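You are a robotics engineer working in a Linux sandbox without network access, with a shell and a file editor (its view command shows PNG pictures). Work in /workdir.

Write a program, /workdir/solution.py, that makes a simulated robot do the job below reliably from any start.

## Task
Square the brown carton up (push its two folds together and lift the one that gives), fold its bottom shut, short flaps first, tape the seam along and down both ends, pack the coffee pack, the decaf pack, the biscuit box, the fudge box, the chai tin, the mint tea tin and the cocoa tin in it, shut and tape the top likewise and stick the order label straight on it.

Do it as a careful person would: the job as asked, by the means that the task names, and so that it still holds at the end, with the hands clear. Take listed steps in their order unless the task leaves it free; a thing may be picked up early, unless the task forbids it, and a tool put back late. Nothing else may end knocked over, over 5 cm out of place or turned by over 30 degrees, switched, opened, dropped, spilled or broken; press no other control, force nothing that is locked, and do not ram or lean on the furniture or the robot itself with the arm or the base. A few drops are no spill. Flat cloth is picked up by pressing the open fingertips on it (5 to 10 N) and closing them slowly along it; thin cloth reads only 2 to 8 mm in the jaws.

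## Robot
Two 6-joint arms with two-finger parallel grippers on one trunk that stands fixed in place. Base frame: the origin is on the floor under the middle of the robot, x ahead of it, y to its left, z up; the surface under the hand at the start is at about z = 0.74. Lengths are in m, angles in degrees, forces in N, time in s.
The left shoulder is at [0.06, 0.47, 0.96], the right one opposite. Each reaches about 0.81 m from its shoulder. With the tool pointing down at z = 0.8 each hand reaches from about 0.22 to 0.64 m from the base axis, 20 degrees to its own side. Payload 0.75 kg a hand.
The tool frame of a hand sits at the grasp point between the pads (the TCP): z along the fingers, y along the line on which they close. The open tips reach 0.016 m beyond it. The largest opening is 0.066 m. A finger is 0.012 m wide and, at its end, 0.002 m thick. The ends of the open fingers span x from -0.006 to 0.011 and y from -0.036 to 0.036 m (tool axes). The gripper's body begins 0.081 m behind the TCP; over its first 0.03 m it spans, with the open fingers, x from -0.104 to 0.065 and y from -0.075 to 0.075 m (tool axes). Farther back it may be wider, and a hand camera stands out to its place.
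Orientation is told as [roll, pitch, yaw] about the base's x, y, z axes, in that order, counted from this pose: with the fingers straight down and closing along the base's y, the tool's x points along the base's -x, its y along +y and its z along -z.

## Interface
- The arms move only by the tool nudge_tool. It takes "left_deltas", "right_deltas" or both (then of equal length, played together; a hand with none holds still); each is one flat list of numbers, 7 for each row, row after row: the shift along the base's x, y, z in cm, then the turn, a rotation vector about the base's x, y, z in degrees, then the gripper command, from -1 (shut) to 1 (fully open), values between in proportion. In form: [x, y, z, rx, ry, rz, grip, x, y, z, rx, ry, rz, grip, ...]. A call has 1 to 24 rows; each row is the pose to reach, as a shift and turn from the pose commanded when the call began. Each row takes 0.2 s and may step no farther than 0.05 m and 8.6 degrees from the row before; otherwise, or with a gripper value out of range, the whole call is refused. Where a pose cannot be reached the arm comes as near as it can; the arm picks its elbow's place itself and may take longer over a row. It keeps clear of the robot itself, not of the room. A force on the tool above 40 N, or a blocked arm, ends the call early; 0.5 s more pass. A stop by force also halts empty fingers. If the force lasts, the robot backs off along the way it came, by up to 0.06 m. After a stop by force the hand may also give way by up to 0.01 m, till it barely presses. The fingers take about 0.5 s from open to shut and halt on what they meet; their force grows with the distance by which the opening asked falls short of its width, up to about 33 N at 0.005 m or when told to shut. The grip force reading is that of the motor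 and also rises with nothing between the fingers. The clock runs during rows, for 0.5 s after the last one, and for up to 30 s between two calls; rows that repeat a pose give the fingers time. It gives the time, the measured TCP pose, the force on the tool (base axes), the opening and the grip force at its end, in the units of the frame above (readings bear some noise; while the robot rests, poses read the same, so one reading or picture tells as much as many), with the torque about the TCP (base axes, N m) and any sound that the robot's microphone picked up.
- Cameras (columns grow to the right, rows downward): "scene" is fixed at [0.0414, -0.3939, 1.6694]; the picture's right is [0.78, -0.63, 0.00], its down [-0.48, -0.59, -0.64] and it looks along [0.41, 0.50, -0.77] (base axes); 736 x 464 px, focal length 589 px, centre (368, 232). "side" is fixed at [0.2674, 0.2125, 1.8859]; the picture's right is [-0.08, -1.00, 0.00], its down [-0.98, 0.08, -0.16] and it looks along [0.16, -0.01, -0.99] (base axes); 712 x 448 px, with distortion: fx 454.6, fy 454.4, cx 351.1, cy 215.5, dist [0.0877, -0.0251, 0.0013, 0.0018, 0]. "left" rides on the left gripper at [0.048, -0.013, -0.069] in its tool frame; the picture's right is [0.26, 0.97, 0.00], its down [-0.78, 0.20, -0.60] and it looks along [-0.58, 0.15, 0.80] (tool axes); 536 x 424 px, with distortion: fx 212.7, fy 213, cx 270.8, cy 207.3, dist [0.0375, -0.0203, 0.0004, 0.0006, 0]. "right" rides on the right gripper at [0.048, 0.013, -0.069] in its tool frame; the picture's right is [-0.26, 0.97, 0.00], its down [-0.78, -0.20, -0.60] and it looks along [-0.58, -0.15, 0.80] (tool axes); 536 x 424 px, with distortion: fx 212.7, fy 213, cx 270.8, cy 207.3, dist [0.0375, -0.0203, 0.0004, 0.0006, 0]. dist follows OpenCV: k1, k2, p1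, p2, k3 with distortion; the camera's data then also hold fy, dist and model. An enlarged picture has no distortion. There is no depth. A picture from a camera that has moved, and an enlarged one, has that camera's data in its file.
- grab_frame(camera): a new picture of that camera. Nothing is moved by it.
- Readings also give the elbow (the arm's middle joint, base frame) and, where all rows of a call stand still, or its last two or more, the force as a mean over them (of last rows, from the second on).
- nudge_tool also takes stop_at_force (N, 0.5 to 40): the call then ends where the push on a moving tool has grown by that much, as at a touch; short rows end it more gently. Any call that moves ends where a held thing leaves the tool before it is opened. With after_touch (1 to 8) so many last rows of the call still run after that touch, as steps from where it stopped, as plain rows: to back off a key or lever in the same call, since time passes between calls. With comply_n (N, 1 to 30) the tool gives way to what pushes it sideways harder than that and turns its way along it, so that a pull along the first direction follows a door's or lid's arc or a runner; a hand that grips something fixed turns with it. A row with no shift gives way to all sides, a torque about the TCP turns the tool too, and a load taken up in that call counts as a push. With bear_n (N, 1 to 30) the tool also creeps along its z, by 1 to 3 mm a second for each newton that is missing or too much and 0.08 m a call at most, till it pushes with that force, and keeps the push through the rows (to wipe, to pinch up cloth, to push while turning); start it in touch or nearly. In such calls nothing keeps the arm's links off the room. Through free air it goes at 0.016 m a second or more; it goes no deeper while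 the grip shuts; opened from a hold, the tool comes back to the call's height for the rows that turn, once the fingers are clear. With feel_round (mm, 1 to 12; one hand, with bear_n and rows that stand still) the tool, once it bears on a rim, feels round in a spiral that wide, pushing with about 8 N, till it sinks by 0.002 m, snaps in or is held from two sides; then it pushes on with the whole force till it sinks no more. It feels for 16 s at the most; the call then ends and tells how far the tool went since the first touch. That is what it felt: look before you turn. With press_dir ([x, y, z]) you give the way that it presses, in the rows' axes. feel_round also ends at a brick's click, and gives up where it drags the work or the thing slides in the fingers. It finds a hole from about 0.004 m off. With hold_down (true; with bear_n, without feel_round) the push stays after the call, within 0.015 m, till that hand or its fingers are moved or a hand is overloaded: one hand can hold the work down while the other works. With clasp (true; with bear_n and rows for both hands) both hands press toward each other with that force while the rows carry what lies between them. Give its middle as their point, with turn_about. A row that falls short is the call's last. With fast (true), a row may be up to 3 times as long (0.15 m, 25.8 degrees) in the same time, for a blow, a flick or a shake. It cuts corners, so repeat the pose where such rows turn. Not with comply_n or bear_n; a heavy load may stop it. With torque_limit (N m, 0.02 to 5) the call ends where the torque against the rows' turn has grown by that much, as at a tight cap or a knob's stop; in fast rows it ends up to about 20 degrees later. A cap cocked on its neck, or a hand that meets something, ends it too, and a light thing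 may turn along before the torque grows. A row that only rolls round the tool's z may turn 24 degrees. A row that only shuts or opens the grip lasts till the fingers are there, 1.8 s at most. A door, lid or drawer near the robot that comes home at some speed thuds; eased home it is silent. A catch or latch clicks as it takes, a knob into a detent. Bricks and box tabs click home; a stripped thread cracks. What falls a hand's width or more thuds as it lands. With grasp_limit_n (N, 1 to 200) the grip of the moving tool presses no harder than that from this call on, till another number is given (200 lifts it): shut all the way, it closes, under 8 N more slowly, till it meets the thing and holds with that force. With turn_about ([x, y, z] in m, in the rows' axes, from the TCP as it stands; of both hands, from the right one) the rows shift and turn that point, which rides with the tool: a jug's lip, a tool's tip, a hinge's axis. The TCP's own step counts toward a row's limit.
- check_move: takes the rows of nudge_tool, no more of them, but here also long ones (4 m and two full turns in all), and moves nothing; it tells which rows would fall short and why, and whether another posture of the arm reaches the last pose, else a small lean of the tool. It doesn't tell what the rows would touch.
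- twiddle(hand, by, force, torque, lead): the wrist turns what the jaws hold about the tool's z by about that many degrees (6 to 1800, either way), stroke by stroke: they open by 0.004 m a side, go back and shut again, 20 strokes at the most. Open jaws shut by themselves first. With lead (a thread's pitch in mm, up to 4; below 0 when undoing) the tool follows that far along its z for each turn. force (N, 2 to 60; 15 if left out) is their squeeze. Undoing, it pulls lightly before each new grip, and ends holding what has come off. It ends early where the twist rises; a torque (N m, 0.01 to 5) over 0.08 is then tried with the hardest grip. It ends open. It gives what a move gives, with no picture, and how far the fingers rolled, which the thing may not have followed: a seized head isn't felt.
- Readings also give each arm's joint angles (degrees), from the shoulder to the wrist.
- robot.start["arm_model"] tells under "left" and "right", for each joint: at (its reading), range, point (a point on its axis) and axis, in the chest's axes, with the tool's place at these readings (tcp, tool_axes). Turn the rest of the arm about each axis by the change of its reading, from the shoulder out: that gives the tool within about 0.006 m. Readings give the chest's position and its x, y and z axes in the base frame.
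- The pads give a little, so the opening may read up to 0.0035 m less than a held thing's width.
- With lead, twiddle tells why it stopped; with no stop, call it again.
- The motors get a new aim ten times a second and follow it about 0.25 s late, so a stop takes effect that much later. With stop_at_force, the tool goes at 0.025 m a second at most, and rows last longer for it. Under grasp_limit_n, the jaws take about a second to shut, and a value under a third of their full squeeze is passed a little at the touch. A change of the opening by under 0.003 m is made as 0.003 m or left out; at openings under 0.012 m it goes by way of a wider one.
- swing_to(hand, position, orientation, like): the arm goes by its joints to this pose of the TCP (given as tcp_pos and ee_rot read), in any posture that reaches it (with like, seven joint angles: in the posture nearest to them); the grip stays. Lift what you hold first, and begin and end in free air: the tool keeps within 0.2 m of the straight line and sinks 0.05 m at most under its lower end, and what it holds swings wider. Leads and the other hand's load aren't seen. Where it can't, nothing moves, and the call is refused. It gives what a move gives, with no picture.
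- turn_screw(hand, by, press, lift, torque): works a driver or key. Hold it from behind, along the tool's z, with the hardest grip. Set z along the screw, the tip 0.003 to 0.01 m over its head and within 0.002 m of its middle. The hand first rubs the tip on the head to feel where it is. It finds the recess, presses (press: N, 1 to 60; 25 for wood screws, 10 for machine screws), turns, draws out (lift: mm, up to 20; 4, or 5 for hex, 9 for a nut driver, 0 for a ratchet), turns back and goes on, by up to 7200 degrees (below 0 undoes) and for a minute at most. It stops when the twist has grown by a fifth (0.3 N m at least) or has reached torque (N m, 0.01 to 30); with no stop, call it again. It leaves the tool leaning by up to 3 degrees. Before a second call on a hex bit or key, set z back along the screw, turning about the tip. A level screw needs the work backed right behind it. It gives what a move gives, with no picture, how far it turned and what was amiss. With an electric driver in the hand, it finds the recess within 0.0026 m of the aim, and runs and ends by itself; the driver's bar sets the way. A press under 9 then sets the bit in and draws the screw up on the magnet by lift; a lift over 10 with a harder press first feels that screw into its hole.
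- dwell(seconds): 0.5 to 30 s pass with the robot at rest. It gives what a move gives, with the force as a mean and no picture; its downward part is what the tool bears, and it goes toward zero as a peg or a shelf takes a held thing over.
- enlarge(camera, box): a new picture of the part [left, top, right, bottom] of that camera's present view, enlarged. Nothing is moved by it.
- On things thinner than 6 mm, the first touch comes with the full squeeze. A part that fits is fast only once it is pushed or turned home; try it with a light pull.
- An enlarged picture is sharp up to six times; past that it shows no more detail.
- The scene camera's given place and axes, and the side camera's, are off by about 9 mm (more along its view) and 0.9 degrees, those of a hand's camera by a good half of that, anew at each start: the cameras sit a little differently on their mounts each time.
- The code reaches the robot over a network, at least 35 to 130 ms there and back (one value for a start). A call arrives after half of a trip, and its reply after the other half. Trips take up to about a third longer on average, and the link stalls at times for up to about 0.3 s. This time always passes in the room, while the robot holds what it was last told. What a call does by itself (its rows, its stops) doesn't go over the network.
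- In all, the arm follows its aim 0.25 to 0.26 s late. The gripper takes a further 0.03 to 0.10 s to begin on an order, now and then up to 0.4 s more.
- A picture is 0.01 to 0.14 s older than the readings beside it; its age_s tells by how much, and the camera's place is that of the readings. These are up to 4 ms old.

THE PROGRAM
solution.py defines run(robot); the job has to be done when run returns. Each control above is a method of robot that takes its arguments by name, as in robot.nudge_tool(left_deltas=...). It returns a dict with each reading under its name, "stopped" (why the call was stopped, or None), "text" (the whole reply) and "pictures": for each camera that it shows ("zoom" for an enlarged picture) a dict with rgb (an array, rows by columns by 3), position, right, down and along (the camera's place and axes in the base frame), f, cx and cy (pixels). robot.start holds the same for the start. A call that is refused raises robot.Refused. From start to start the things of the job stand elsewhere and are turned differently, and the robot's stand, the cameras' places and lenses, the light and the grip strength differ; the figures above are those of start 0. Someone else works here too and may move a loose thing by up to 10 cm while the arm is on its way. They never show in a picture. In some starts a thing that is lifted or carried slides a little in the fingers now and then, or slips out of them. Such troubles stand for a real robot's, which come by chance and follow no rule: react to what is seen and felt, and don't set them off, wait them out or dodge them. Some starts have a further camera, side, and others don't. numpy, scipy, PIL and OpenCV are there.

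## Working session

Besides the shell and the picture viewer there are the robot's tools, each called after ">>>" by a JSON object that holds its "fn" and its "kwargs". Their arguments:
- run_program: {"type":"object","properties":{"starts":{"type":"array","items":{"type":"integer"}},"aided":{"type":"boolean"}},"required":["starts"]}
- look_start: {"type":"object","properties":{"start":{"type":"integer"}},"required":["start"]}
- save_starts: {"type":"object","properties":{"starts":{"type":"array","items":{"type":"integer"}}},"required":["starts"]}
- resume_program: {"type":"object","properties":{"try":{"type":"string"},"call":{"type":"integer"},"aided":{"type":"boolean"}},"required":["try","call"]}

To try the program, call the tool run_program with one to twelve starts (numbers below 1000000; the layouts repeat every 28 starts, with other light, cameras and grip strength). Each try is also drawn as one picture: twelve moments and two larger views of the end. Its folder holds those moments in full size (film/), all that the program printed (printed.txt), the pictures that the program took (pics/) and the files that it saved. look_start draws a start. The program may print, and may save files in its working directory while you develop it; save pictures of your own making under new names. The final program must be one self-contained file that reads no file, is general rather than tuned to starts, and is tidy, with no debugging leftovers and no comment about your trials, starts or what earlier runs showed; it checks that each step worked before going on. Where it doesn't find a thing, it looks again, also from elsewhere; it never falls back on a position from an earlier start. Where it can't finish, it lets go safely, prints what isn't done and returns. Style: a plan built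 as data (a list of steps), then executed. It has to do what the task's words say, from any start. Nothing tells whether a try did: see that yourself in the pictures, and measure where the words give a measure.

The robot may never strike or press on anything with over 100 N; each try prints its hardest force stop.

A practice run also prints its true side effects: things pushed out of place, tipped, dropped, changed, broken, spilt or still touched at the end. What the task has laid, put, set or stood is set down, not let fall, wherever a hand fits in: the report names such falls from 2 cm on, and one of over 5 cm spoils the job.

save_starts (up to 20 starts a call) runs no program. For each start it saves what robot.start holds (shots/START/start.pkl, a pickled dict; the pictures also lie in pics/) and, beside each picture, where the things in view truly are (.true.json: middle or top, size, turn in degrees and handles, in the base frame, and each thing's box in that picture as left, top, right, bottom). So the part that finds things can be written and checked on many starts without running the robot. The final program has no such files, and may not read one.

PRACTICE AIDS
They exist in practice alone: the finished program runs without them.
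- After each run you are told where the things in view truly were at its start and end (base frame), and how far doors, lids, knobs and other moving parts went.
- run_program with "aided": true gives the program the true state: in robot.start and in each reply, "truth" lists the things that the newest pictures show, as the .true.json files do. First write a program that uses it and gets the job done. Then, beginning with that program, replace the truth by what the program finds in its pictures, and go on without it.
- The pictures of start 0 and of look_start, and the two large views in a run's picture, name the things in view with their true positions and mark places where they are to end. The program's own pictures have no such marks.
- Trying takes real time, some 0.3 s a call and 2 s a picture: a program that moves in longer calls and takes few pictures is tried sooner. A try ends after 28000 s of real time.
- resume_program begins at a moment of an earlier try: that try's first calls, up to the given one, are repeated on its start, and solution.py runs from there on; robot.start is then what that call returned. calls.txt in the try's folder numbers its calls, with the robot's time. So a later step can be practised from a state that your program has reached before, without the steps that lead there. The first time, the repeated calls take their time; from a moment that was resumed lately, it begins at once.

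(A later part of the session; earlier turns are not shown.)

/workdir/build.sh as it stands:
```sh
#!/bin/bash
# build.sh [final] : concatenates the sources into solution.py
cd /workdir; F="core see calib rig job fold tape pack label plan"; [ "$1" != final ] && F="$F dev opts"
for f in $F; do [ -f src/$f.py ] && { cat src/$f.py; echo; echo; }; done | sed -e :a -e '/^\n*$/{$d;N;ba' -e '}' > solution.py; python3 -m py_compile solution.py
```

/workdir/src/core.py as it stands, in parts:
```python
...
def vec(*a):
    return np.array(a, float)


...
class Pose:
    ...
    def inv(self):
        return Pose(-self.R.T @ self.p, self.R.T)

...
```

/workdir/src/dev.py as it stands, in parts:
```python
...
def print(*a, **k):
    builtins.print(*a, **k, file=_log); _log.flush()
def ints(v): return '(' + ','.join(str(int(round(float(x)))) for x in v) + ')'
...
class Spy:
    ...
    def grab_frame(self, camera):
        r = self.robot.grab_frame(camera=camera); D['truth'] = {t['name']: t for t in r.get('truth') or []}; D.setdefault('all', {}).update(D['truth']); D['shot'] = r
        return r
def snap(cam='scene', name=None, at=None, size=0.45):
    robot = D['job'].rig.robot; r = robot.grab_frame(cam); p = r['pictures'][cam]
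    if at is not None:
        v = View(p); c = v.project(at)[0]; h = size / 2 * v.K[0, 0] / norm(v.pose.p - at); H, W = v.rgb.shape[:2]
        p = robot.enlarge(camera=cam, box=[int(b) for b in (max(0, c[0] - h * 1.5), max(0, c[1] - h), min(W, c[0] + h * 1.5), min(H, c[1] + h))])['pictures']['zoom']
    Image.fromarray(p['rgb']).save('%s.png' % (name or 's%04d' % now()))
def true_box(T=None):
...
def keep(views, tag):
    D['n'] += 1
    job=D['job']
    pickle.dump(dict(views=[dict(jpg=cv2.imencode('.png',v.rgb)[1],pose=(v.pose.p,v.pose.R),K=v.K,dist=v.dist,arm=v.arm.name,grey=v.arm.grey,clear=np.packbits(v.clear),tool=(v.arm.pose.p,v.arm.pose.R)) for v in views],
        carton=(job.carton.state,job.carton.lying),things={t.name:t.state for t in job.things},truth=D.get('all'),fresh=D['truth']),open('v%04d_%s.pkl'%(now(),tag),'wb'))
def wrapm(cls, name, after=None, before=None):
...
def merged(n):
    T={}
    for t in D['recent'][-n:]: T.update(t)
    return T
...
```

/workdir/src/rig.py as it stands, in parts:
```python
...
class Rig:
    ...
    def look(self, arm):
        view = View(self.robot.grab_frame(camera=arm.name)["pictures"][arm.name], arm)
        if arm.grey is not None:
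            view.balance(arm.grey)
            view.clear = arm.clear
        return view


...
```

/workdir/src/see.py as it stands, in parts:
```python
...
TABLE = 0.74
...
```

```bash
cd /workdir; sed -n 260,730p solution.py
```

```text
class View:
    """A picture with the camera that took it."""

    def __init__(self, data, arm=None):
        self.rgb = np.ascontiguousarray(data["rgb"])
        R = np.column_stack([data["right"], data["down"], data["along"]])
        self.pose = self.told = Pose(data["position"], Rotation.from_matrix(R).as_matrix())
        self.K = np.array([[data["f"], 0, data["cx"]], [0, data.get("fy", data["f"]), data["cy"]], [0, 0, 1.0]])
        self.dist = np.array(data.get("dist", np.zeros(5)), float)
        self.size = np.array(self.rgb.shape[1::-1])
        self.clear = np.ones(self.rgb.shape[:2], bool)
        self.arm, self.masks = arm, {}
        if arm:
            self.joints = arm.joints
            self.in_hand = arm.told.inv() @ self.told
            self.tool = arm.chain(arm.joints)[2].inv() @ arm.told
            self.place()

    def place(self):
        """Puts a hand camera where the arm's calibration says it was."""
        arm = self.arm
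        self.pose = arm.chain(self.joints + arm.offsets)[2] @ self.tool @ arm.lens @ self.in_hand

    def grey(self):
        """Samples of the table's colour."""
        grid = np.array([[x, y, TABLE] for x in np.arange(0.3, 0.62, 0.01) for y in np.arange(-0.6, 0.6, 0.01)])
        rgb = self.at(self.rgb, self.project(grid[self.sees(grid)])).astype(float)
        return rgb[(rgb.min(1) > 0.75 * rgb.max(1)) & (rgb.max(1) > 45)]

    def balance(self, grey):
        """Scales the colours so that the table is 1 in each."""
        self.light = cv2.GaussianBlur((self.rgb / grey).astype(np.float32), (0, 0), 0.7)
        self.hsv = cv2.cvtColor(self.light, cv2.COLOR_RGB2HSV)

    def at(self, picture, pixels):
        px = np.clip(pixels.astype(int), 0, self.size - 1)
        return picture[px[:, 1], px[:, 0]]

    def sees(self, points, margin=2):
        c, px = self.pose.inv() @ points, self.project(points)
        ahead = c[:, 2] > 0.55 * np.hypot(c[:, 0], c[:, 1]) + 0.01
        return ahead & np.all((px > margin) & (px < self.size - margin), 1) & self.at(self.clear, px)

    def project(self, points):
        c = self.pose.inv() @ np.atleast_2d(points)
        depth = np.maximum(c[:, 2], 1e-3)
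        x, y = c[:, 0] / depth, c[:, 1] / depth
        k1, k2, p1, p2, k3 = self.dist
        r2 = np.minimum(x * x + y * y, 3.0)
        g = 1 + r2 * (k1 + r2 * (k2 + r2 * k3))
        u = x * g + 2 * p1 * x * y + p2 * (r2 + 2 * x * x)
        v = y * g + 2 * p2 * x * y + p1 * (r2 + 2 * y * y)
        return np.column_stack([u * self.K[0, 0] + self.K[0, 2], v * self.K[1, 1] + self.K[1, 2]])

    def sights(self, pixels):
        """The directions of pixels, in the camera's axes."""
        if not len(pixels):
            return np.zeros((0, 3))
        n = cv2.undistortPoints(np.asarray(pixels, float).reshape(-1, 1, 2), self.K, self.dist).reshape(-1, 2)
        return units(np.column_stack([n, np.ones(len(n))]))


def units(v):
    return v / np.linalg.norm(v, axis=-1, keepdims=True)


class Colour:
    """A hue with the saturation and brightness (the table's is 1) that go with it."""

    def __init__(self, hue, spread, saturation, brightness=(0.15, 9.0), tint=None):
        self.hue, self.spread, self.saturation, self.brightness = hue, spread, saturation, brightness
        rgb = cv2.cvtColor(np.float32([[[hue, 1, 1]]]), cv2.COLOR_HSV2RGB)[0, 0]
        self.tint = np.float32(unit(rgb - rgb.mean()) if tint is None else tint)

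    def mask(self, view, pale=False):
        """Where a picture shows it; a pale face, seen aslant, counts only if that is asked for."""
        least = min(self.saturation[0], 0.33) if pale else self.saturation[0]
        if (self, least) not in view.masks:
            h, s, v = cv2.split(view.hsv)
            view.masks[self, least] = ((np.abs(wrap(h - self.hue)) <= self.spread) & (s >= least) & (s <= self.saturation[1])
                                       & (v >= self.brightness[0]) & (v <= self.brightness[1]))
        return view.masks[self, least]


CARD = Colour(32, 11, (0.24, 0.66))
VIVID = Colour(0, 180, (0.35, 1))
ROLL = Colour(31, 11, (0.33, 1))
RED = Colour(3, 11, (0.36, 1))
BLACK = Colour(0, 180, (0, 0.4), (0, 0.55), tint=-np.ones(3) / 6)
DARK = Colour(0, 180, (0, 0.4), (0, 0.4))
WHITE = Colour(0, 180, (0, 0.25), (1.15, 9), tint=np.ones(3) / 6)

# ---------------------------------------------------------------- shapes


def block(size, at=(0, 0, 0), rounded=0.0):
    """The corners of a block that stands on the point given."""
    signs = np.array([[a, b, c] for a in (-1, 1) for b in (-1, 1) for c in (-1, 1)])
    cuts = 0.586 * rounded * (1 - np.eye(3)) if rounded else np.zeros((1, 3))
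    return np.vstack([signs * (np.array(size) / 2 - cut) for cut in cuts]) + at + Z * size[2] / 2


def drum(radius, height, at):
    return np.array([heading(a) * radius + Z * z for a in range(0, 360, 15) for z in (0, height)]) + at


def edges_of(points):
    """The edges of a convex body: for each, its two ends and the normals of its two faces."""
    hull = ConvexHull(points)
    normal = hull.equations[:, :3]
    return np.array([[*points[np.delete(corners, k)], normal[i], normal[j]]
                     for i, corners in enumerate(hull.simplices) for k, j in enumerate(hull.neighbors[i])
                     if i < j and normal[i] @ normal[j] < 0.999])


def border(a, b, face, outward):
    """The free edge of a thin sheet."""
    return [a, b, face, unit(0.05 * outward - face)]


class Thing:
    """A rigid thing of coloured parts, [(colour, edges), ...].

    It is searched for by blocks, [(colour, size, foot), ...], and kept clear of by its bulk, (size, foot);
    in a hand, by balls that cover it.
    """

    def __init__(self, name, parts, blocks, period=180, bulk=None):
        self.name, self.parts, self.blocks, self.period = name, parts, blocks, period
        self.size, self.foot = map(np.array, bulk or blocks[0][1:])
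        self.state = self.pose = None
        self.pieces, self.on_table, self.has_fallen = [self], True, False
        self.weight, self.centre, self.contact = 0.8, Z * self.size[2] / 2, np.zeros(3)
        self.balls = np.array([[*self.centre + x * (self.size[0] - self.size[1]) * X, 0.03] for x in (-0.5, 0, 0.5)])

    def arrange(self, state):
        """Stands it on the table at (x, y, yaw)."""
        self.state = np.array(state, float)
        self.pose = Pose(vec(*state[:2], TABLE), rot(Z, state[2]))

    def tip(self):
        """Lays a packet or a tin on its side, or back on its bottom."""
        (colour, edges), (length, width, height) = self.parts[0], self.size
        self.size, self.centre, self.period = vec(length, height, width), Z * width / 2, 90 if length == height else 180
        self.parts = [(colour, edges[..., [0, 2, 1]] + np.outer([1, 1, 0, 0], [0, -height / 2, width / 2]))]
        self.blocks = [(colour, self.size, self.foot)]

    def bulk(self):
        return [(self.pose @ Pose(self.foot + Z * self.size[2] / 2), self.size)] if self.pose and self.on_table else []

    def gap(self, point):
        """How far from a point its bulk lies, seen from above."""
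        return norm(np.maximum(np.abs(self.pose.inv() @ vec(*point[:2], TABLE) - self.foot) - self.size / 2, 0)[:2])

    def shadow(self, view):
        return np.zeros(view.clear.shape, bool)


def place_of(pose):
    return vec(*pose.p[:2], math.degrees(math.atan2(pose.R[1, 0], pose.R[0, 0])))


def packet(name, size, colour, rounded=0.0):
    return Thing(name, [(colour, edges_of(block(size, rounded=rounded)))], [(colour, size, (0, 0, 0))])


def tin(name, colour):
    shape = np.vstack([block((0.0454, 0.0454, 0.001)), block((0.0474, 0.0474, 0.0001), (0, 0, 0.0357))])
    return Thing(name, [(colour, edges_of(shape))], [(colour, (0.048, 0.048, 0.036), (0, 0, 0))], 90)


def goods():
    return [packet("coffee pack", (0.095, 0.048, 0.034), BLACK, 0.006),
            packet("decaf pack", (0.095, 0.048, 0.034), Colour(223, 14, (0.42, 1)), 0.0065),
            packet("biscuit box", (0.1, 0.045, 0.03), Colour(43, 7, (0.62, 1))),
            packet("fudge box", (0.075, 0.045, 0.028), Colour(338, 12, (0.28, 0.8))),
            tin("chai tin", RED),
            tin("mint tea tin", Colour(115, 30, (0.22, 1))),
            tin("cocoa tin", Colour(22, 7, (0.55, 1)))]


def flat_carton():
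    """The flat carton about its middle: the flaps' edges lie along y, the folds along x."""
    edges = [border(vec(0.137 * s, -0.202, 0.0138), vec(0.137 * s, 0.032, 0.0138), Z, s * X) for s in (-1, 1)]
    for y, low, high in ((-0.204, 0.006, 0.0138), (0.203, 0.0005, 0.008)):
        edges += [[vec(-0.045, y, z), vec(0.045, y, z), face, Y * np.sign(y)] for z, face in ((low, -Z), (high, Z))]
        edges += [[vec(0.055 * s, y - 0.001 * np.sign(y), z), vec(0.128 * s, y - 0.001 * np.sign(y), z), face, Y * np.sign(y)]
                  for s in (-1, 1) for z, face in ((low, -Z), (high, Z))]
    return Thing("flat carton", [(CARD, np.array(edges))], [(CARD, (0.272, 0.407, 0.004), (0, 0, 0.006))])


class Gun(Thing):
    """The tape gun, about the middle of its outline as it lies on its side: x runs from the handle to the roller."""

    def __init__(self):
        handle, roll = (RED, (0.1305, 0.022, 0.03), (-0.08825, -0.017, 0.014)), (0.036, 0.0085, 0.005)
        parts = [(RED, block(*handle[1:], 0.006)), (ROLL, drum(0.054, 0.048, roll)), (RED, drum(0.0357, 0.001, roll + 0.0474 * Z))]
        super().__init__("tape gun", [(colour, edges_of(shape)) for colour, shape in parts],
                         [handle, (RED, (0.06, 0.06, 0.002), (*roll[:2], 0.052))], 360, ((0.307, 0.125, 0.058), (0, 0, 0)))
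        crown = np.array([edge for edge in self.parts[1][1] if edge[:2, 1].min() > 0.02])
        self.upright = False
        self.other_looks = [self.parts[0], (ROLL, crown)], [(RED, (0.1305, 0.03, 0.01), (-0.086, 0, 0.015)), (ROLL, (0.105, 0.05, 0.02), (0.035, 0, 0.055))]
        self.weight, self.centre, self.contact = 5.5, vec(0.025, -0.005, 0.029), vec(0.1415, -0.0505, 0.029)
        self.balls = np.array([[x, -0.017, 0.029, 0.02] for x in (-0.14, -0.11, -0.08)]
                              + [[0.036, 0.0085, 0.029, 0.06], [0.095, -0.025, 0.029, 0.035], [0.138, -0.044, 0.029, 0.032]])

    def arrange(self, state):
        super().arrange(state)
        if self.upright:
            self.pose = self.pose @ Pose((0, 0.029, 0.0457), rot(Y, -6.7) @ rot(X, 90))

    def tip(self):
        """Stands it on its roller and the end of its handle, or lays it back on its side."""
        self.upright = not self.upright
        (self.parts, self.blocks), self.other_looks = self.other_looks, (self.parts, self.blocks)


def order_label(height=0.075):
    """The label, so high over the table, with the bulk of its feeder: x runs from its free end inward."""
    size, foot = (0.114, 0.076, 0.0002), (0, 0, height)
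    label = Thing("order label", [(WHITE, edges_of(block(size, foot)))], [(WHITE, size, foot)], 180, ((0.15, 0.11, height), (0.018, 0, 0)))
    label.weight, label.balls = 0.0, np.array([[0, 0, height - drop, 0.045] for drop in (0.015, 0.05)])
    return label


LENGTH, WIDTH, FLAP, BOARD = 0.24, 0.17, 0.086, 0.0035
SPANS, HINGES = vec(WIDTH, LENGTH, WIDTH, LENGTH), vec(0.047, 0.051, 0.047, 0.051)  # of the walls toward +x, +y, -x and -y
PANELS = np.column_stack([np.r_[SPANS + 2 * BOARD, SPANS - 0.006, SPANS - 0.006], np.full(12, BOARD), np.r_[2 * HINGES, np.full(8, FLAP)]])
SEAM = np.array([[x, 0, BOARD / 2] for x in np.linspace(-0.11, 0.11, 23)])
FLAT = 2  # the angle between the walls of the flat carton
SHEAR, LOWER, UPPER, SHORT, LONG = 3, [4, 5, 6, 7], [8, 9, 10, 11], [8, 10], [9, 11]  # places in the carton's state


class Carton:
    """Four walls and eight flaps; its x runs along the long walls, its z along the tube.

    Its state holds x, y, yaw, the angle between the walls and how far each flap is folded in. Lying, it is
    placed by the wall that it lies on, else by its middle. A flap has the same number as a piece and in the state.
    """

    name = "carton"

    def __init__(self):
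        self.pieces = [Thing("panel", [(CARD, edges_of(block(size)))], [(CARD, size, (0, 0, 0))]) for size in PANELS]
        self.state = self.pose = None
        self.lying = self.on_table = True

    def arrange(self, state):
        self.state = np.array(state, float)
        facing, across = heading(90 - state[SHEAR]), heading(180 - state[SHEAR])
        outward = np.tile([facing, Y, -facing, -Y], (3, 1))
        middles = np.tile([X * LENGTH, across * WIDTH, -X * LENGTH, -across * WIDTH], (3, 1)) / 2 + outward * BOARD / 2
        folds = np.radians(np.r_[np.zeros(4), state[4:]])[:, None]
        up = np.repeat([Z, -Z, Z], 4, 0) * np.cos(folds) - outward * np.sin(folds)
        along = np.cross(Z, outward)
        R = rot(Z, state[2]) @ (np.column_stack([Y, Z, X]) if self.lying else np.eye(3))
        axes = R @ np.stack([along, np.cross(up, along), up], 2)
        feet = (middles + np.r_[-HINGES, -HINGES, HINGES][:, None] * Z) @ R.T
        corners = feet[:, None] + (np.array([[-0.5, 0, 0], [0.5, 0, 0], [0.5, 0, 1], [-0.5, 0, 1]]) * PANELS[:, None]) @ axes.transpose(0, 2, 1)
        lowest = (corners[..., 2].min(1) - np.abs(axes[:, 2, 1]) * BOARD / 2).min()
        self.pose = Pose(vec(*(state[:2] - self.lying * (R @ middles[3])[:2]), TABLE - lowest), R)
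        self.corners = corners + self.pose.p
        for piece, foot, own in zip(self.pieces, feet, axes):
            piece.pose = Pose(self.pose.p + foot, own)

    def expect(self, places, values):
        state = self.state.copy()
        state[places] = values
        self.arrange(state)

    @property
    def ground(self):
        """The frame on the table by which it is placed."""
        return Pose(vec(*self.state[:2], TABLE), rot(Z, self.state[2]))

    @property
    def top(self):
        """The frame in the middle between the upper long flaps' hinges."""
        return self.pose @ Pose(Z * HINGES[1])

    def bulk(self):
        return [block for piece in self.pieces for block in piece.bulk()] if self.on_table else []

    def shadow(self, view, shrink=1):
        """Where a picture, made so many times smaller, should show it."""
        mask = np.zeros(view.size[::-1] // shrink, np.uint8)
        for corners in view.project(self.corners.reshape(-1, 3)).reshape(-1, 4, 2):
            cv2.fillConvexPoly(mask, np.int32(16 * np.clip(corners / shrink - 0.5, -1500, 1500)), 1, shift=4)
        return mask > 0


# ---------------------------------------------------------------- fitting


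def solve(misses, x, sigma, soft, rounds=4, likely=None):
    """Makes the misses small, paying little heed to those well over `soft`; x keeps within about sigma of what is likely."""
    likely, x = x if likely is None else likely, np.array(x, float)
    for _ in range(rounds):
        r = misses(x)
        J = np.column_stack([(misses(x + 1e-3 * step) - r) / 1e-3 for step in np.diag(sigma)])
        weight = 0.25 / (soft ** 2 + r ** 2)
        step = np.linalg.solve(J.T @ (J * weight[:, None]) + np.eye(len(x)), -J.T @ (weight * r) - (x - likely) / sigma)
        x += step * sigma
        if np.abs(step).max() < 0.003:
            break
    return x, misses(x)


def trace(view, thing, reach, covered=None):
    """Finds a thing's outline within so many pixels of where it should be, but where other pieces cover the background.

    Gives rows of (sight, edge's start, edge's end), and for how many it looked.
    """
    found, sought = [np.zeros((0, 3, 3))], 0
    eye = thing.pose.inv() @ view.pose.p
    for colour, edges in thing.parts:
        a, b, one, other = edges.transpose(1, 0, 2)
        rim = np.sum(one * (eye - a), 1) * np.sum(other * (eye - a), 1) < 0
        a, b, out = a[rim], b[rim], (one + other)[rim]
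        across = units(np.cross(a - eye, b - eye))
        flip = (np.sum(across * out, 1) < 0)[:, None]
        a, b, across = np.where(flip, b, a), np.where(flip, a, b), np.where(flip, -across, across)
        length = view.K[0, 0] * np.linalg.norm(units(a - eye) - units(b - eye), axis=1)
        count = np.where(length < 3, 0, np.ceil(np.sqrt(length / 2))).astype(int)
        if not count.sum():
            continue
        which = np.repeat(np.arange(len(a)), count)
        points = a[which] + (b - a)[which] * np.concatenate([(np.arange(n) + 1) / (n + 1) for n in count])[:, None]
        px = view.project(thing.pose @ points)
        normal = units(view.project(thing.pose @ (points + 1e-4 * across[which])) - px + 1e-9)
        open_to_view = view.sees(thing.pose @ points, 5) & view.at(view.clear, px + 3 * normal)
        if covered is not None:
            open_to_view &= ~(view.at(covered, px + 2.5 * normal) | view.at(covered, px + 6 * normal))
        steps = np.arange(-reach - 3, reach + 3.1, 0.5)
        line = np.float32(px[:, None] + steps[:, None] * normal[:, None] - 0.5)
        tint = cv2.remap(view.light, line[..., 0], line[..., 1], cv2.INTER_LINEAR) @ colour.tint
        fall = np.minimum(tint[:, 3:-9], tint[:, 1:-11] + 0.05) - np.maximum(tint[:, 9:-3], tint[:, 12:])
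        best, rows = 6 + np.argmax(fall * (1 - 0.2 * np.abs(steps[6:-6]) / reach), 1), np.arange(len(px))
        near = tint[rows[:, None], best[:, None] + np.arange(-4, 5)]
        slope = np.maximum(-np.diff(near, axis=1), 0) ** 2 + 1e-12
        px = px + normal * (steps[best] + slope @ np.arange(-1.75, 1.8, 0.5) / slope.sum(1))[:, None]
        own = colour.mask(view, pale=True)
        open_to_view &= view.at(view.clear, px + 3 * normal)
        if colour is not BLACK:
            open_to_view &= ~view.at(DARK.mask(view), px + 3 * normal)
        ok = open_to_view & (fall[rows, best - 6] > 0.045) & (view.at(own, px - 1.5 * normal) | view.at(own, px - 2.5 * normal))
        found.append(np.stack([view.sights(px[ok]), a[which][ok], b[which][ok]], 1))
        sought += open_to_view.sum()
    return np.concatenate(found), sought


def off_edge(view, thing, traced):
    """By how many pixels traced points lie outside the thing's edges."""
    eye = thing.pose.inv() @ view.pose
    across = units(np.cross(traced[:, 1] - eye.p, traced[:, 2] - eye.p))
    return view.K[0, 0] * np.sum(across * (traced[:, 0] @ eye.R.T), 1)


def paint(views, colour, heights, cells):
    """For places on the table: 1 where the views agree on a body of this colour between two heights, -1 where on none."""
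    votes, weights = 0.0, 0.1
    for view in views:
        mask = cv2.morphologyEx(colour.mask(view).astype(np.uint8), cv2.MORPH_CLOSE, np.ones((5, 5))) > 0
        levels = [np.column_stack([cells, np.full(len(cells), TABLE + z)]) for z in heights]
        seen = np.array([view.sees(points) for points in levels])
        filled = np.all(~seen | [view.at(mask, view.project(points)) for points in levels], 0)
        steep = np.maximum(units(view.pose.p - levels[0])[:, 2], 0) ** 2
        weight = steep * np.where(filled, seen.mean(0), 1.0)
        votes, weights = votes + weight * (2.0 * filled - 1), weights + weight
    return votes / weights


def search(views, thing, area, avoid=(), cell=0.004):
    """The likeliest place (x, y, yaw) of a thing within an area (two corners), and how well it fits, from 0 to 1."""
    reach = max(norm(np.abs(foot[:2]) + np.array(size[:2]) / 2) for _, size, foot in thing.blocks) + 0.015
    half = math.ceil(reach / cell)
    xs, ys = (np.arange(low - half * cell, high + half * cell, cell) for low, high in zip(*area))
    cells = np.stack(np.meshgrid(xs, ys, indexing="ij"), -1)
    maps = [np.float32(paint(views, colour, (foot[2] + 0.25 * size[2], foot[2] + size[2]), cells.reshape(-1, 2))).reshape(cells.shape[:2])
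            for colour, size, foot in thing.blocks]
    free = np.ones(cells.shape[:2], bool)
    for at, radius in avoid:
        free &= np.linalg.norm(cells - at[:2], axis=-1) > radius
    local = np.stack(np.meshgrid(*[np.arange(-half, half + 1) * cell] * 2, indexing="ij"), -1)
    best = (None, -np.inf)
    for yaw in np.arange(-thing.period / 2, thing.period / 2, min(15.0, 0.6 / reach)):
        fit = 0.0
        for (_, size, foot), painted in zip(thing.blocks, maps):
            beyond = (np.abs(local @ rot(Z, yaw)[:2, :2] - foot[:2]) - np.array(size[:2]) / 2).max(-1)
            core, ring = (beyond < 0) & (beyond > -0.03), (beyond > 0.002) & (beyond < 0.012)
            fit = fit + cv2.filter2D(painted, -1, np.float32(core / core.sum() - ring / ring.sum()), borderType=cv2.BORDER_CONSTANT)
        fit = np.where(free, fit / 2 / len(maps), -1)[half:-half, half:-half]
        i, j = np.unravel_index(np.argmax(fit), fit.shape)
        if fit[i, j] > best[1]:
            best = (vec(*cells[i + half, j + half], yaw), float(fit[i, j]))
    return best


def refine(views, thing, sigma=(0.05, 0.05, 10)):
    """Fits a thing's state, where sigma lets it vary, to its outline; gives the share of the outline in view that fits."""
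    sigma, state = np.array(sigma, float), thing.state.copy()
    free = sigma > 0
    likely = state[free]
    for reach, soft in ((9, 3.0), (5, 1.2), (3, 0.6)):
        shadows = [thing.shadow(view) for view in views]
        traces = [(view, piece, *trace(view, piece, reach, covered)) for view, covered in zip(views, shadows) for piece in thing.pieces]
        if sum(len(t[2]) for t in traces) < 8:
            return 0.0

        def misses(x):
            state[free] = x
            thing.arrange(state)
            return np.concatenate([off_edge(*t[:3]) for t in traces if len(t[2])])
        left = solve(misses, state[free], sigma[free], soft, likely=likely)[1]
    rim = max(2, 0.5 / norm(views[0].pose.p - thing.pose.p))  # from close by, a rounded edge shows pale
    return float(np.sum((left > -rim) & (left < 2)) / (sum(t[3] for t in traces) + 3))


def climb(score, state, sigma):
    """Steps a state, by ever smaller shares of sigma, to where the score is greatest."""
    best = score(state)
    for size in (1, 0.5, 0.25, 0.12):
        before = -np.inf
        while best > before:
            before = best
            for step in size * np.diag(sigma)[sigma > 0]:
                best, state = max([(best, state)] + [(score(trial), trial) for trial in (state + step, state - step)], key=lambda t: t[0])
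    return state


def match(views, carton, sigma, lookalikes):
    """Lays the carton over the card that the views show, from afar; gives the share of it in view that shows as card.

    What lies within the points of a lookalike doesn't count.
    """
    likely, maps = carton.state, []
    for view in views:
        card = CARD.mask(view)
        shown = np.float32(np.where(card, 1, -1) * (view.clear & (card | ~(BLACK.mask(view) | VIVID.mask(view)))))
        for points in lookalikes:
            if view.sees(points).any():
                cv2.fillConvexPoly(shown, cv2.convexHull(np.int32(np.clip(view.project(points), -1500, 1500))), 0)
        area = (4 * norm(view.pose.p - carton.pose.p) / view.K[0, 0]) ** 2
        maps.append(area * cv2.resize(shown, tuple(view.size // 4), interpolation=cv2.INTER_AREA))
    under = lambda: np.concatenate([shown[carton.shadow(view, 4)] for view, shown in zip(views, maps)])

    def score(state):
        carton.arrange(state)
        return under().sum() - np.repeat([2e-4, 5e-4], [4, 8]) @ (np.abs(state - likely) / np.maximum(sigma, 1e-9))
    state = climb(score, likely, sigma * (np.arange(12) < 3))
    for flap in LONG + SHORT if sigma[UPPER].any() else []:
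        state = max((np.where(np.arange(12) == flap, fold, state) for fold in (state[flap], 0, 30, 60, 90)), key=score)
    carton.arrange(climb(score, state, sigma))
    return float(np.maximum(under(), 0).sum() / (np.abs(under()).sum() + 1e-4))


def taped_share(views, top, line):
    """The share of some points in the top's frame that show tape: it is redder than the card on both sides."""
    def redness(view, side):
        rgb = np.mean([view.at(view.light, view.project(top @ (np.array(line) + y * Y))) for y in side + np.linspace(-0.008, 0.008, 5)], 0)
        return np.log((rgb[:, 0] + 0.01) / (rgb[:, 1] + 0.01))
    shown = [view.sees(top @ line) & (redness(view, 0) > np.maximum(redness(view, 0.048), redness(view, -0.048)) + 0.055) for view in views]
    return float(np.mean(np.any(shown, 0)))


# ---------------------------------------------------------------- calibration

BENCH = ((0.2, -0.7), (0.8, 0.8))  # the part of the table that the arms can work on
FINGERTIPS = np.array([[0.0085, -0.0328, 0.016], [0.0085, 0.0328, 0.016]])
```

```bash
cd /workdir; cat > src/opts.py <<'E'
STOP=None; MOST_FAILS=6; D["verbose"]=0
def restore(job): return (0,0)
def experiment(job):
    r=job.rig.robot
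    print(r.start['text'])
    r.grab_frame('scene'); T=dict(D['truth']); r.grab_frame('left'); T.update(D['truth']); r.grab_frame('right'); T.update(D['truth'])
    b=true_box(T); print(b[0].p, b[0].R, b[1], b[2])
    for a in job.arms: print(a.name, 'tip in box', ints(1000*(b[0].inv()@(a.pose@vec(0.0025,0,0.016)))))
    snap('scene','a',b[0].p,0.5)
E
./build.sh
```

```text
(no output)
```

>>> {"fn": "resume_program", "kwargs": {"try": "195_start21", "call": 189, "aided": true}}

```text
start 21: the program ran to its end; ended at 333 s after 5 calls; force stops 0; side effects: tp carton is still touched; tp carton back is still touched; picture: runs/196_start21/film.png
truly, at the start (base frame, m): brown carton middle [0.45, 0.015, 0.742], turned -90.0 degrees; coffee pack middle [0.293, 0.282, 0.757], turned 92.0 degrees; brown carton inside top [0.405, 0.015, 0.828], turned -90.0 degrees; decaf pack middle [0.681, 0.219, 0.757], turned -111.0 degrees; biscuit box middle [0.464, 0.421, 0.755], turned -171.0 degrees; fudge box middle [0.43, 0.294, 0.754], turned -68.0 degrees; chai tin middle [0.586, 0.417, 0.758], turned -19.0 degrees; mint tea tin middle [0.323, 0.392, 0.758], turned 91.0 degrees; cocoa tin middle [0.512, 0.236, 0.758], turned -140.0 degrees; order label middle [0.695, -0.37, 0.815], turned -90.0 degrees; brown carton back bottom flap middle [0.356, -0.155, 0.752], turned to 0.0 degrees (shut 90.0, open 0.0); brown carton front bottom flap middle [0.356, 0.015, 0.742], turned to 0.0 degrees (shut 90.0, open 0.0); brown carton left bottom flap middle [0.36, 0.05, 0.749], turned to 0.0 degrees (shut 90.0, open 0.0); brown carton back wall middle [0.45, -0.155, 0.752], turned to 178.0 degrees (shut 90.0, open 0.0); brown carton left wall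 middle [0.45, 0.05, 0.749], turned to 2.0 degrees (shut 90.0, open 0.0); brown carton back top flap middle [0.544, -0.155, 0.752], turned to 0.0 degrees (shut 90.0, open 0.0)
truly, at the end (base frame, m): brown carton middle [0.424, 0.035, 0.974], turned 162.0 degrees; coffee pack middle [0.293, 0.282, 0.757], turned 92.0 degrees; brown carton inside top [0.382, -0.041, 1.017], turned 162.0 degrees; decaf pack middle [0.681, 0.219, 0.757], turned -111.0 degrees; biscuit box middle [0.464, 0.421, 0.755], turned -171.0 degrees; fudge box middle [0.43, 0.294, 0.754], turned -68.0 degrees; chai tin middle [0.586, 0.417, 0.758], turned -19.0 degrees; mint tea tin middle [0.323, 0.392, 0.758], turned 91.0 degrees; cocoa tin middle [0.512, 0.236, 0.758], turned -140.0 degrees; order label middle [0.695, -0.37, 0.815], turned -90.0 degrees; brown carton back wall middle [0.364, -0.127, 0.975], turned to 92.3 degrees (shut 90.0, open 0.0); brown carton front top flap middle [0.455, 0.023, 0.887], turned to 1.1 degrees (shut 90.0, open 0.0); brown carton back top flap middle [0.396, -0.139, 0.887], turned to 0.5 degrees (shut 90.0, open 0.0); brown carton front bottom flap middle [0.394, 0.001, 1.022], turned to 90.3 degrees (shut 90.0, open 0.0); brown carton back bottom flap middle [0.361, -0.08, 1.021], turned to 90.3 degrees (shut 90.0, open 0.0); brown carton left bottom flap middle [0.45, -0.061, 1.044], turned to 93.3 degrees (shut 90.0, open 0.0)
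truly, parts that move: brown carton back bottom flap turns from 90 (shut) to 0 (open) degrees: 0 at the start, -0.6 to 90.3 on the way, 90.3 at the end; brown carton front bottom flap turns from 90 (shut) to 0 (open) degrees: 0 at the start, 0 to 90.4 on the way, 90.3 at the end; brown carton left bottom flap turns from 90 (shut) to 0 (open) degrees: 0 at the start, 0 to 154.4 on the way, 93.3 at the end; brown carton back wall turns from 90 (shut) to 0 (open) degrees: 178 at the start, 45 to 178 on the way, 92.3 at the end; brown carton left wall turns from 90 (shut) to 0 (open) degrees: 2 at the start, 2 to 135 on the way, 87.7 at the end; brown carton back top flap turns from 90 (shut) to 0 (open) degrees: 0 at the start, -0.3 to 1.1 on the way, 0.5 at the end; brown carton front top flap turns from 90 (shut) to 0 (open) degrees: 0 at the start, 0 to 2.6 on the way, 1.1 at the end; brown carton left top flap turns from 90 (shut) to 0 (open) degrees: 0 at the start, 0 to 0 on the way, 0 at the end
```

>>> {"fn": "resume_program", "kwargs": {"try": "195_start21", "call": 191, "aided": true}}

```text
start 21: the program ran to its end; ended at 339 s after 5 calls; force stops 0; side effects: tp carton is still touched; tp carton back is still touched; picture: runs/197_start21/film.png
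truly, at the start (base frame, m): brown carton middle [0.45, 0.015, 0.742], turned -90.0 degrees; coffee pack middle [0.293, 0.282, 0.757], turned 92.0 degrees; brown carton inside top [0.405, 0.015, 0.828], turned -90.0 degrees; decaf pack middle [0.681, 0.219, 0.757], turned -111.0 degrees; biscuit box middle [0.464, 0.421, 0.755], turned -171.0 degrees; fudge box middle [0.43, 0.294, 0.754], turned -68.0 degrees; chai tin middle [0.586, 0.417, 0.758], turned -19.0 degrees; mint tea tin middle [0.323, 0.392, 0.758], turned 91.0 degrees; cocoa tin middle [0.512, 0.236, 0.758], turned -140.0 degrees; order label middle [0.695, -0.37, 0.815], turned -90.0 degrees; brown carton back bottom flap middle [0.356, -0.155, 0.752], turned to 0.0 degrees (shut 90.0, open 0.0); brown carton front bottom flap middle [0.356, 0.015, 0.742], turned to 0.0 degrees (shut 90.0, open 0.0); brown carton left bottom flap middle [0.36, 0.05, 0.749], turned to 0.0 degrees (shut 90.0, open 0.0); brown carton back wall middle [0.45, -0.155, 0.752], turned to 178.0 degrees (shut 90.0, open 0.0); brown carton left wall middle [0.45, 0.05, 0.749], turned to 2.0 degrees (shut 90.0, open 0.0); brown carton back top flap middle [0.544, -0.155, 0.752], turned to 0.0 degrees (shut 90.0, open 0.0)
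truly, at the end (base frame, m): brown carton middle [0.491, 0.013, 0.873], turned -16.0 degrees; coffee pack middle [0.293, 0.282, 0.757], turned 92.0 degrees; decaf pack middle [0.681, 0.219, 0.757], turned -111.0 degrees; biscuit box middle [0.464, 0.421, 0.755], turned -171.0 degrees; fudge box middle [0.43, 0.294, 0.754], turned -68.0 degrees; chai tin middle [0.586, 0.417, 0.758], turned -19.0 degrees; mint tea tin middle [0.323, 0.392, 0.758], turned 91.0 degrees; cocoa tin middle [0.512, 0.236, 0.758], turned -140.0 degrees; order label middle [0.695, -0.37, 0.815], turned -90.0 degrees; brown carton back wall middle [0.443, -0.154, 0.881], turned to 92.3 degrees (shut 90.0, open 0.0); brown carton front top flap middle [0.425, 0.034, 0.937], turned to 1.1 degrees (shut 90.0, open 0.0); brown carton back top flap middle [0.379, -0.132, 0.945], turned to 0.5 degrees (shut 90.0, open 0.0); brown carton back bottom flap middle [0.491, -0.124, 0.845], turned to 90.2 degrees (shut 90.0, open 0.0); brown carton front bottom flap middle [0.513, -0.039, 0.839], turned to 90.3 degrees (shut 90.0, open 0.0); brown carton left bottom flap middle [0.447, -0.064, 0.789], turned to 92.6 degrees (shut 90.0, open 0.0); brown carton right bottom flap middle [0.55, -0.097, 0.902], turned to 90.6 degrees (shut 90.0, open 0.0)
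truly, parts that move: brown carton back bottom flap turns from 90 (shut) to 0 (open) degrees: 0 at the start, 0 to 90.3 on the way, 90.2 at the end; brown carton front bottom flap turns from 90 (shut) to 0 (open) degrees: 0 at the start, 0 to 90.3 on the way, 90.3 at the end; brown carton left bottom flap turns from 90 (shut) to 0 (open) degrees: 0 at the start, 0 to 93.3 on the way, 92.6 at the end; brown carton back wall turns from 90 (shut) to 0 (open) degrees: 178 at the start, 92.3 to 178 on the way, 92.3 at the end; brown carton left wall turns from 90 (shut) to 0 (open) degrees: 2 at the start, 2 to 2 on the way, 2 at the end; brown carton back top flap turns from 90 (shut) to 0 (open) degrees: 0 at the start, 0 to 0.5 on the way, 0.5 at the end; brown carton front top flap turns from 90 (shut) to 0 (open) degrees: 1.1 at the start, 1.1 to 1.1 on the way, 1.1 at the end; brown carton right bottom flap turns from 90 (shut) to 0 (open) degrees: 90.6 at the start, 90.6 to 90.6 on the way, 90.6 at the end
```

```bash
cd /workdir; cat runs/196_start21/log.txt runs/197_start21/log.txt; grep -h "STEP 7\.\|STEP 8.0" -A3 runs/194_start5[789]/log.txt | head -50
```

```text
time: 332.1
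left_tcp_pos: [0.4349, 0.044, 0.9364]
left_ee_rot: [73.9, 31.5, 152.8]
left_force: [2.2, 6.3, -4.9]
left_ft_torque: [-0.02, -0.05, 0.21]
left_opening: 0.0
left_grasp_force: 25.5
left_joint angles: [29.0, 42.1, 0.0, 80.0, 83.6, 74.1, 117.5]
left_elbow: [0.2741, 0.351, 1.1429]
right_tcp_pos: [0.3778, -0.1553, 0.9481]
right_ee_rot: [-75.3, 35.8, 170.2]
right_force: [-2.5, -7.3, -5.7]
right_ft_torque: [0.11, -0.03, 0.06]
right_opening: 0.0
right_grasp_force: 25.8
right_joint angles: [26.8, 12.4, 0.0, 134.4, 124.4, 56.4, 80.7]
right_elbow: [0.1689, -0.4151, 1.2402]
left joints allow a turn about the tool's z of: [290.0, -50.0]
right joints allow a turn about the tool's z of: [90.0, -250.0]
chest position: [-0.0003, -0.0, 0.96]
chest axes: [[1.0, 0.0, 0.0], [0.0, 1.0, 0.0], [0.0, 0.0, 1.0]]
[ 0.3981 -0.0473  0.978 ] [[ 0.9296 -0.3151  0.1912]
 [-0.3052 -0.9489 -0.0797]
 [ 0.2066  0.0157 -0.9783]] 87.70427280135642 {'frontT': 1, 'backT': 0, 'frontB': 90, 'backB': 90, 'leftB': 93}
left tip in box (-1,-83,44)
right tip in box (10,92,36)
time: 338.5
left_tcp_pos: [0.4662, 0.0329, 0.8818]
left_ee_rot: [-77.8, 1.5, -16.6]
left_force: [-4.2, 10.7, 1.9]
left_mean force: [-4.23, 9.68, 1.62]
left_ft_torque: [-0.03, 0.09, -0.22]
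left_opening: 0.0
left_grasp_force: 25.6
left_joint angles: [28.4, 53.6, 0.0, 70.0, 85.9, 73.9, -30.3]
left_elbow: [0.3038, 0.338, 1.0901]
right_tcp_pos: [0.4136, -0.1662, 0.8907]
right_ee_rot: [80.6, -1.8, -19.5]
right_force: [-5.6, -6.9, 2.3]
right_mean force: [-4.86, -7.66, 2.53]
right_ft_torque: [-0.16, 0.04, 0.08]
right_opening: 0.0
right_grasp_force: 25.6
right_joint angles: [22.4, 27.5, 0.0, 129.1, 126.7, 65.7, -73.1]
right_elbow: [0.237, -0.397, 1.199]
left joints allow a turn about the tool's z of: [140.0, -200.0]
right joints allow a turn about the tool's z of: [240.0, -100.0]
chest position: [-0.0003, -0.0, 0.96]
chest axes: [[1.0, 0.0, 0.0], [0.0, 1.0, 0.0], [0.0, 0.0, 1.0]]
[ 0.4667 -0.07    0.8765] [[-0.6578 -0.297  -0.6921]
 [ 0.1898 -0.9547  0.2292]
 [-0.7288  0.0194  0.6844]] 87.71316430551724 {'frontT': 1, 'backT': 0, 'backB': 90, 'frontB': 90, 'leftB': 93, 'rightB': 91}
left tip in box (20,-82,27)
right tip in box (9,92,24)
STEP 7.0 turn_over  t=344.4
   watch t=380 m0.98 q0.88 n4 est (381,-53,793) y-17 sh88 U(0,1,-1,0) | err(-1,2,1) -0.3 up(0,0,10) phi88 
   taped share 0.04
STEP 8.0 watch  t=379.8
   watch t=388 m0.99 q0.82 n4 est (381,-53,793) y-17 sh88 U(0,1,0,1) | err(-1,2,1) -0.3 up(0,0,10) phi88 
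STEP 8.1 shift -55 t=387.7
   watch t=409 m0.99 q0.85 n4 est (384,-52,793) y-54 sh87 U(-1,0,1,1) | err(-2,2,1) 0.1 up(0,0,10) phi88 
--
STEP 7.0 turn_over  t=376.4
   watch t=414 m0.98 q0.92 n4 est (380,-48,793) y-19 sh89 U(-1,2,0,1) | err(-2,0,1) -0.1 up(0,0,10) phi88 
   taped share 0.00
STEP 8.0 watch  t=414.0
   watch t=422 m0.99 q0.94 n4 est (380,-49,793) y-19 sh88 U(0,2,-1,0) | err(-2,0,1) -0.1 up(0,0,10) phi88 
STEP 8.1 shift -55 t=422.3
   watch t=445 m0.99 q0.89 n4 est (386,-50,793) y-54 sh88 U(-1,1,0,1) | err(-2,0,1) 0.2 up(0,0,10) phi88 
--
STEP 7.0 turn_over  t=366.6
   watch t=404 m0.98 q0.90 n4 est (381,-52,793) y-16 sh88 U(0,2,-1,0) | err(0,1,1) -0.3 up(0,0,10) phi88 
   taped share 0.00
STEP 8.0 watch  t=403.7
   watch t=412 m0.98 q0.89 n4 est (381,-52,793) y-16 sh88 U(1,2,-1,0) | err(0,1,1) -0.2 up(0,0,10) phi88 
STEP 8.1 shift -55 t=411.7
   watch t=433 m0.98 q0.86 n4 est (385,-51,793) y-54 sh86 U(0,1,0,0) | err(0,2,1) -0.3 up(0,0,10) phi88 
```

```bash
cd /workdir; cat > src/opts.py <<'E'
STOP=(8,0); MOST_FAILS=3; D["verbose"]=0
def _turn_line(self,r,*a,**k):
    job=D['job']
    if D.get('step')==(7,0) and k.get('touching') and len(k['touching'])==2:
        self.robot.grab_frame('scene'); T=dict(D['truth']); b=true_box(T)
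        if not b or D.get('rolled') or max(a.aim.p[2] for a in self.arms)>0.94:
            views=[self.look(a) for a in self.arms]; T.update(merged(2)); b=true_box(T); D['truth']=T; keep(views,'turn')
        if b:
            z=job.carton.pose.R.T@b[0].R[:,2]
            print('   turn t=%.1f angle %.0f low %.0f'%(now(),math.degrees(math.atan2(z[0],-z[2]))%360,1000*(b[0].p[2]-TABLE)),*['%s%s'%(a.name[0],ints(1000*(b[0].inv()@(a.pose@vec(0.0025,0,0.016))))) for a in self.arms])
wrapm(Rig,'follow',_turn_line)
E
./build.sh
```

```text
(no output)
```

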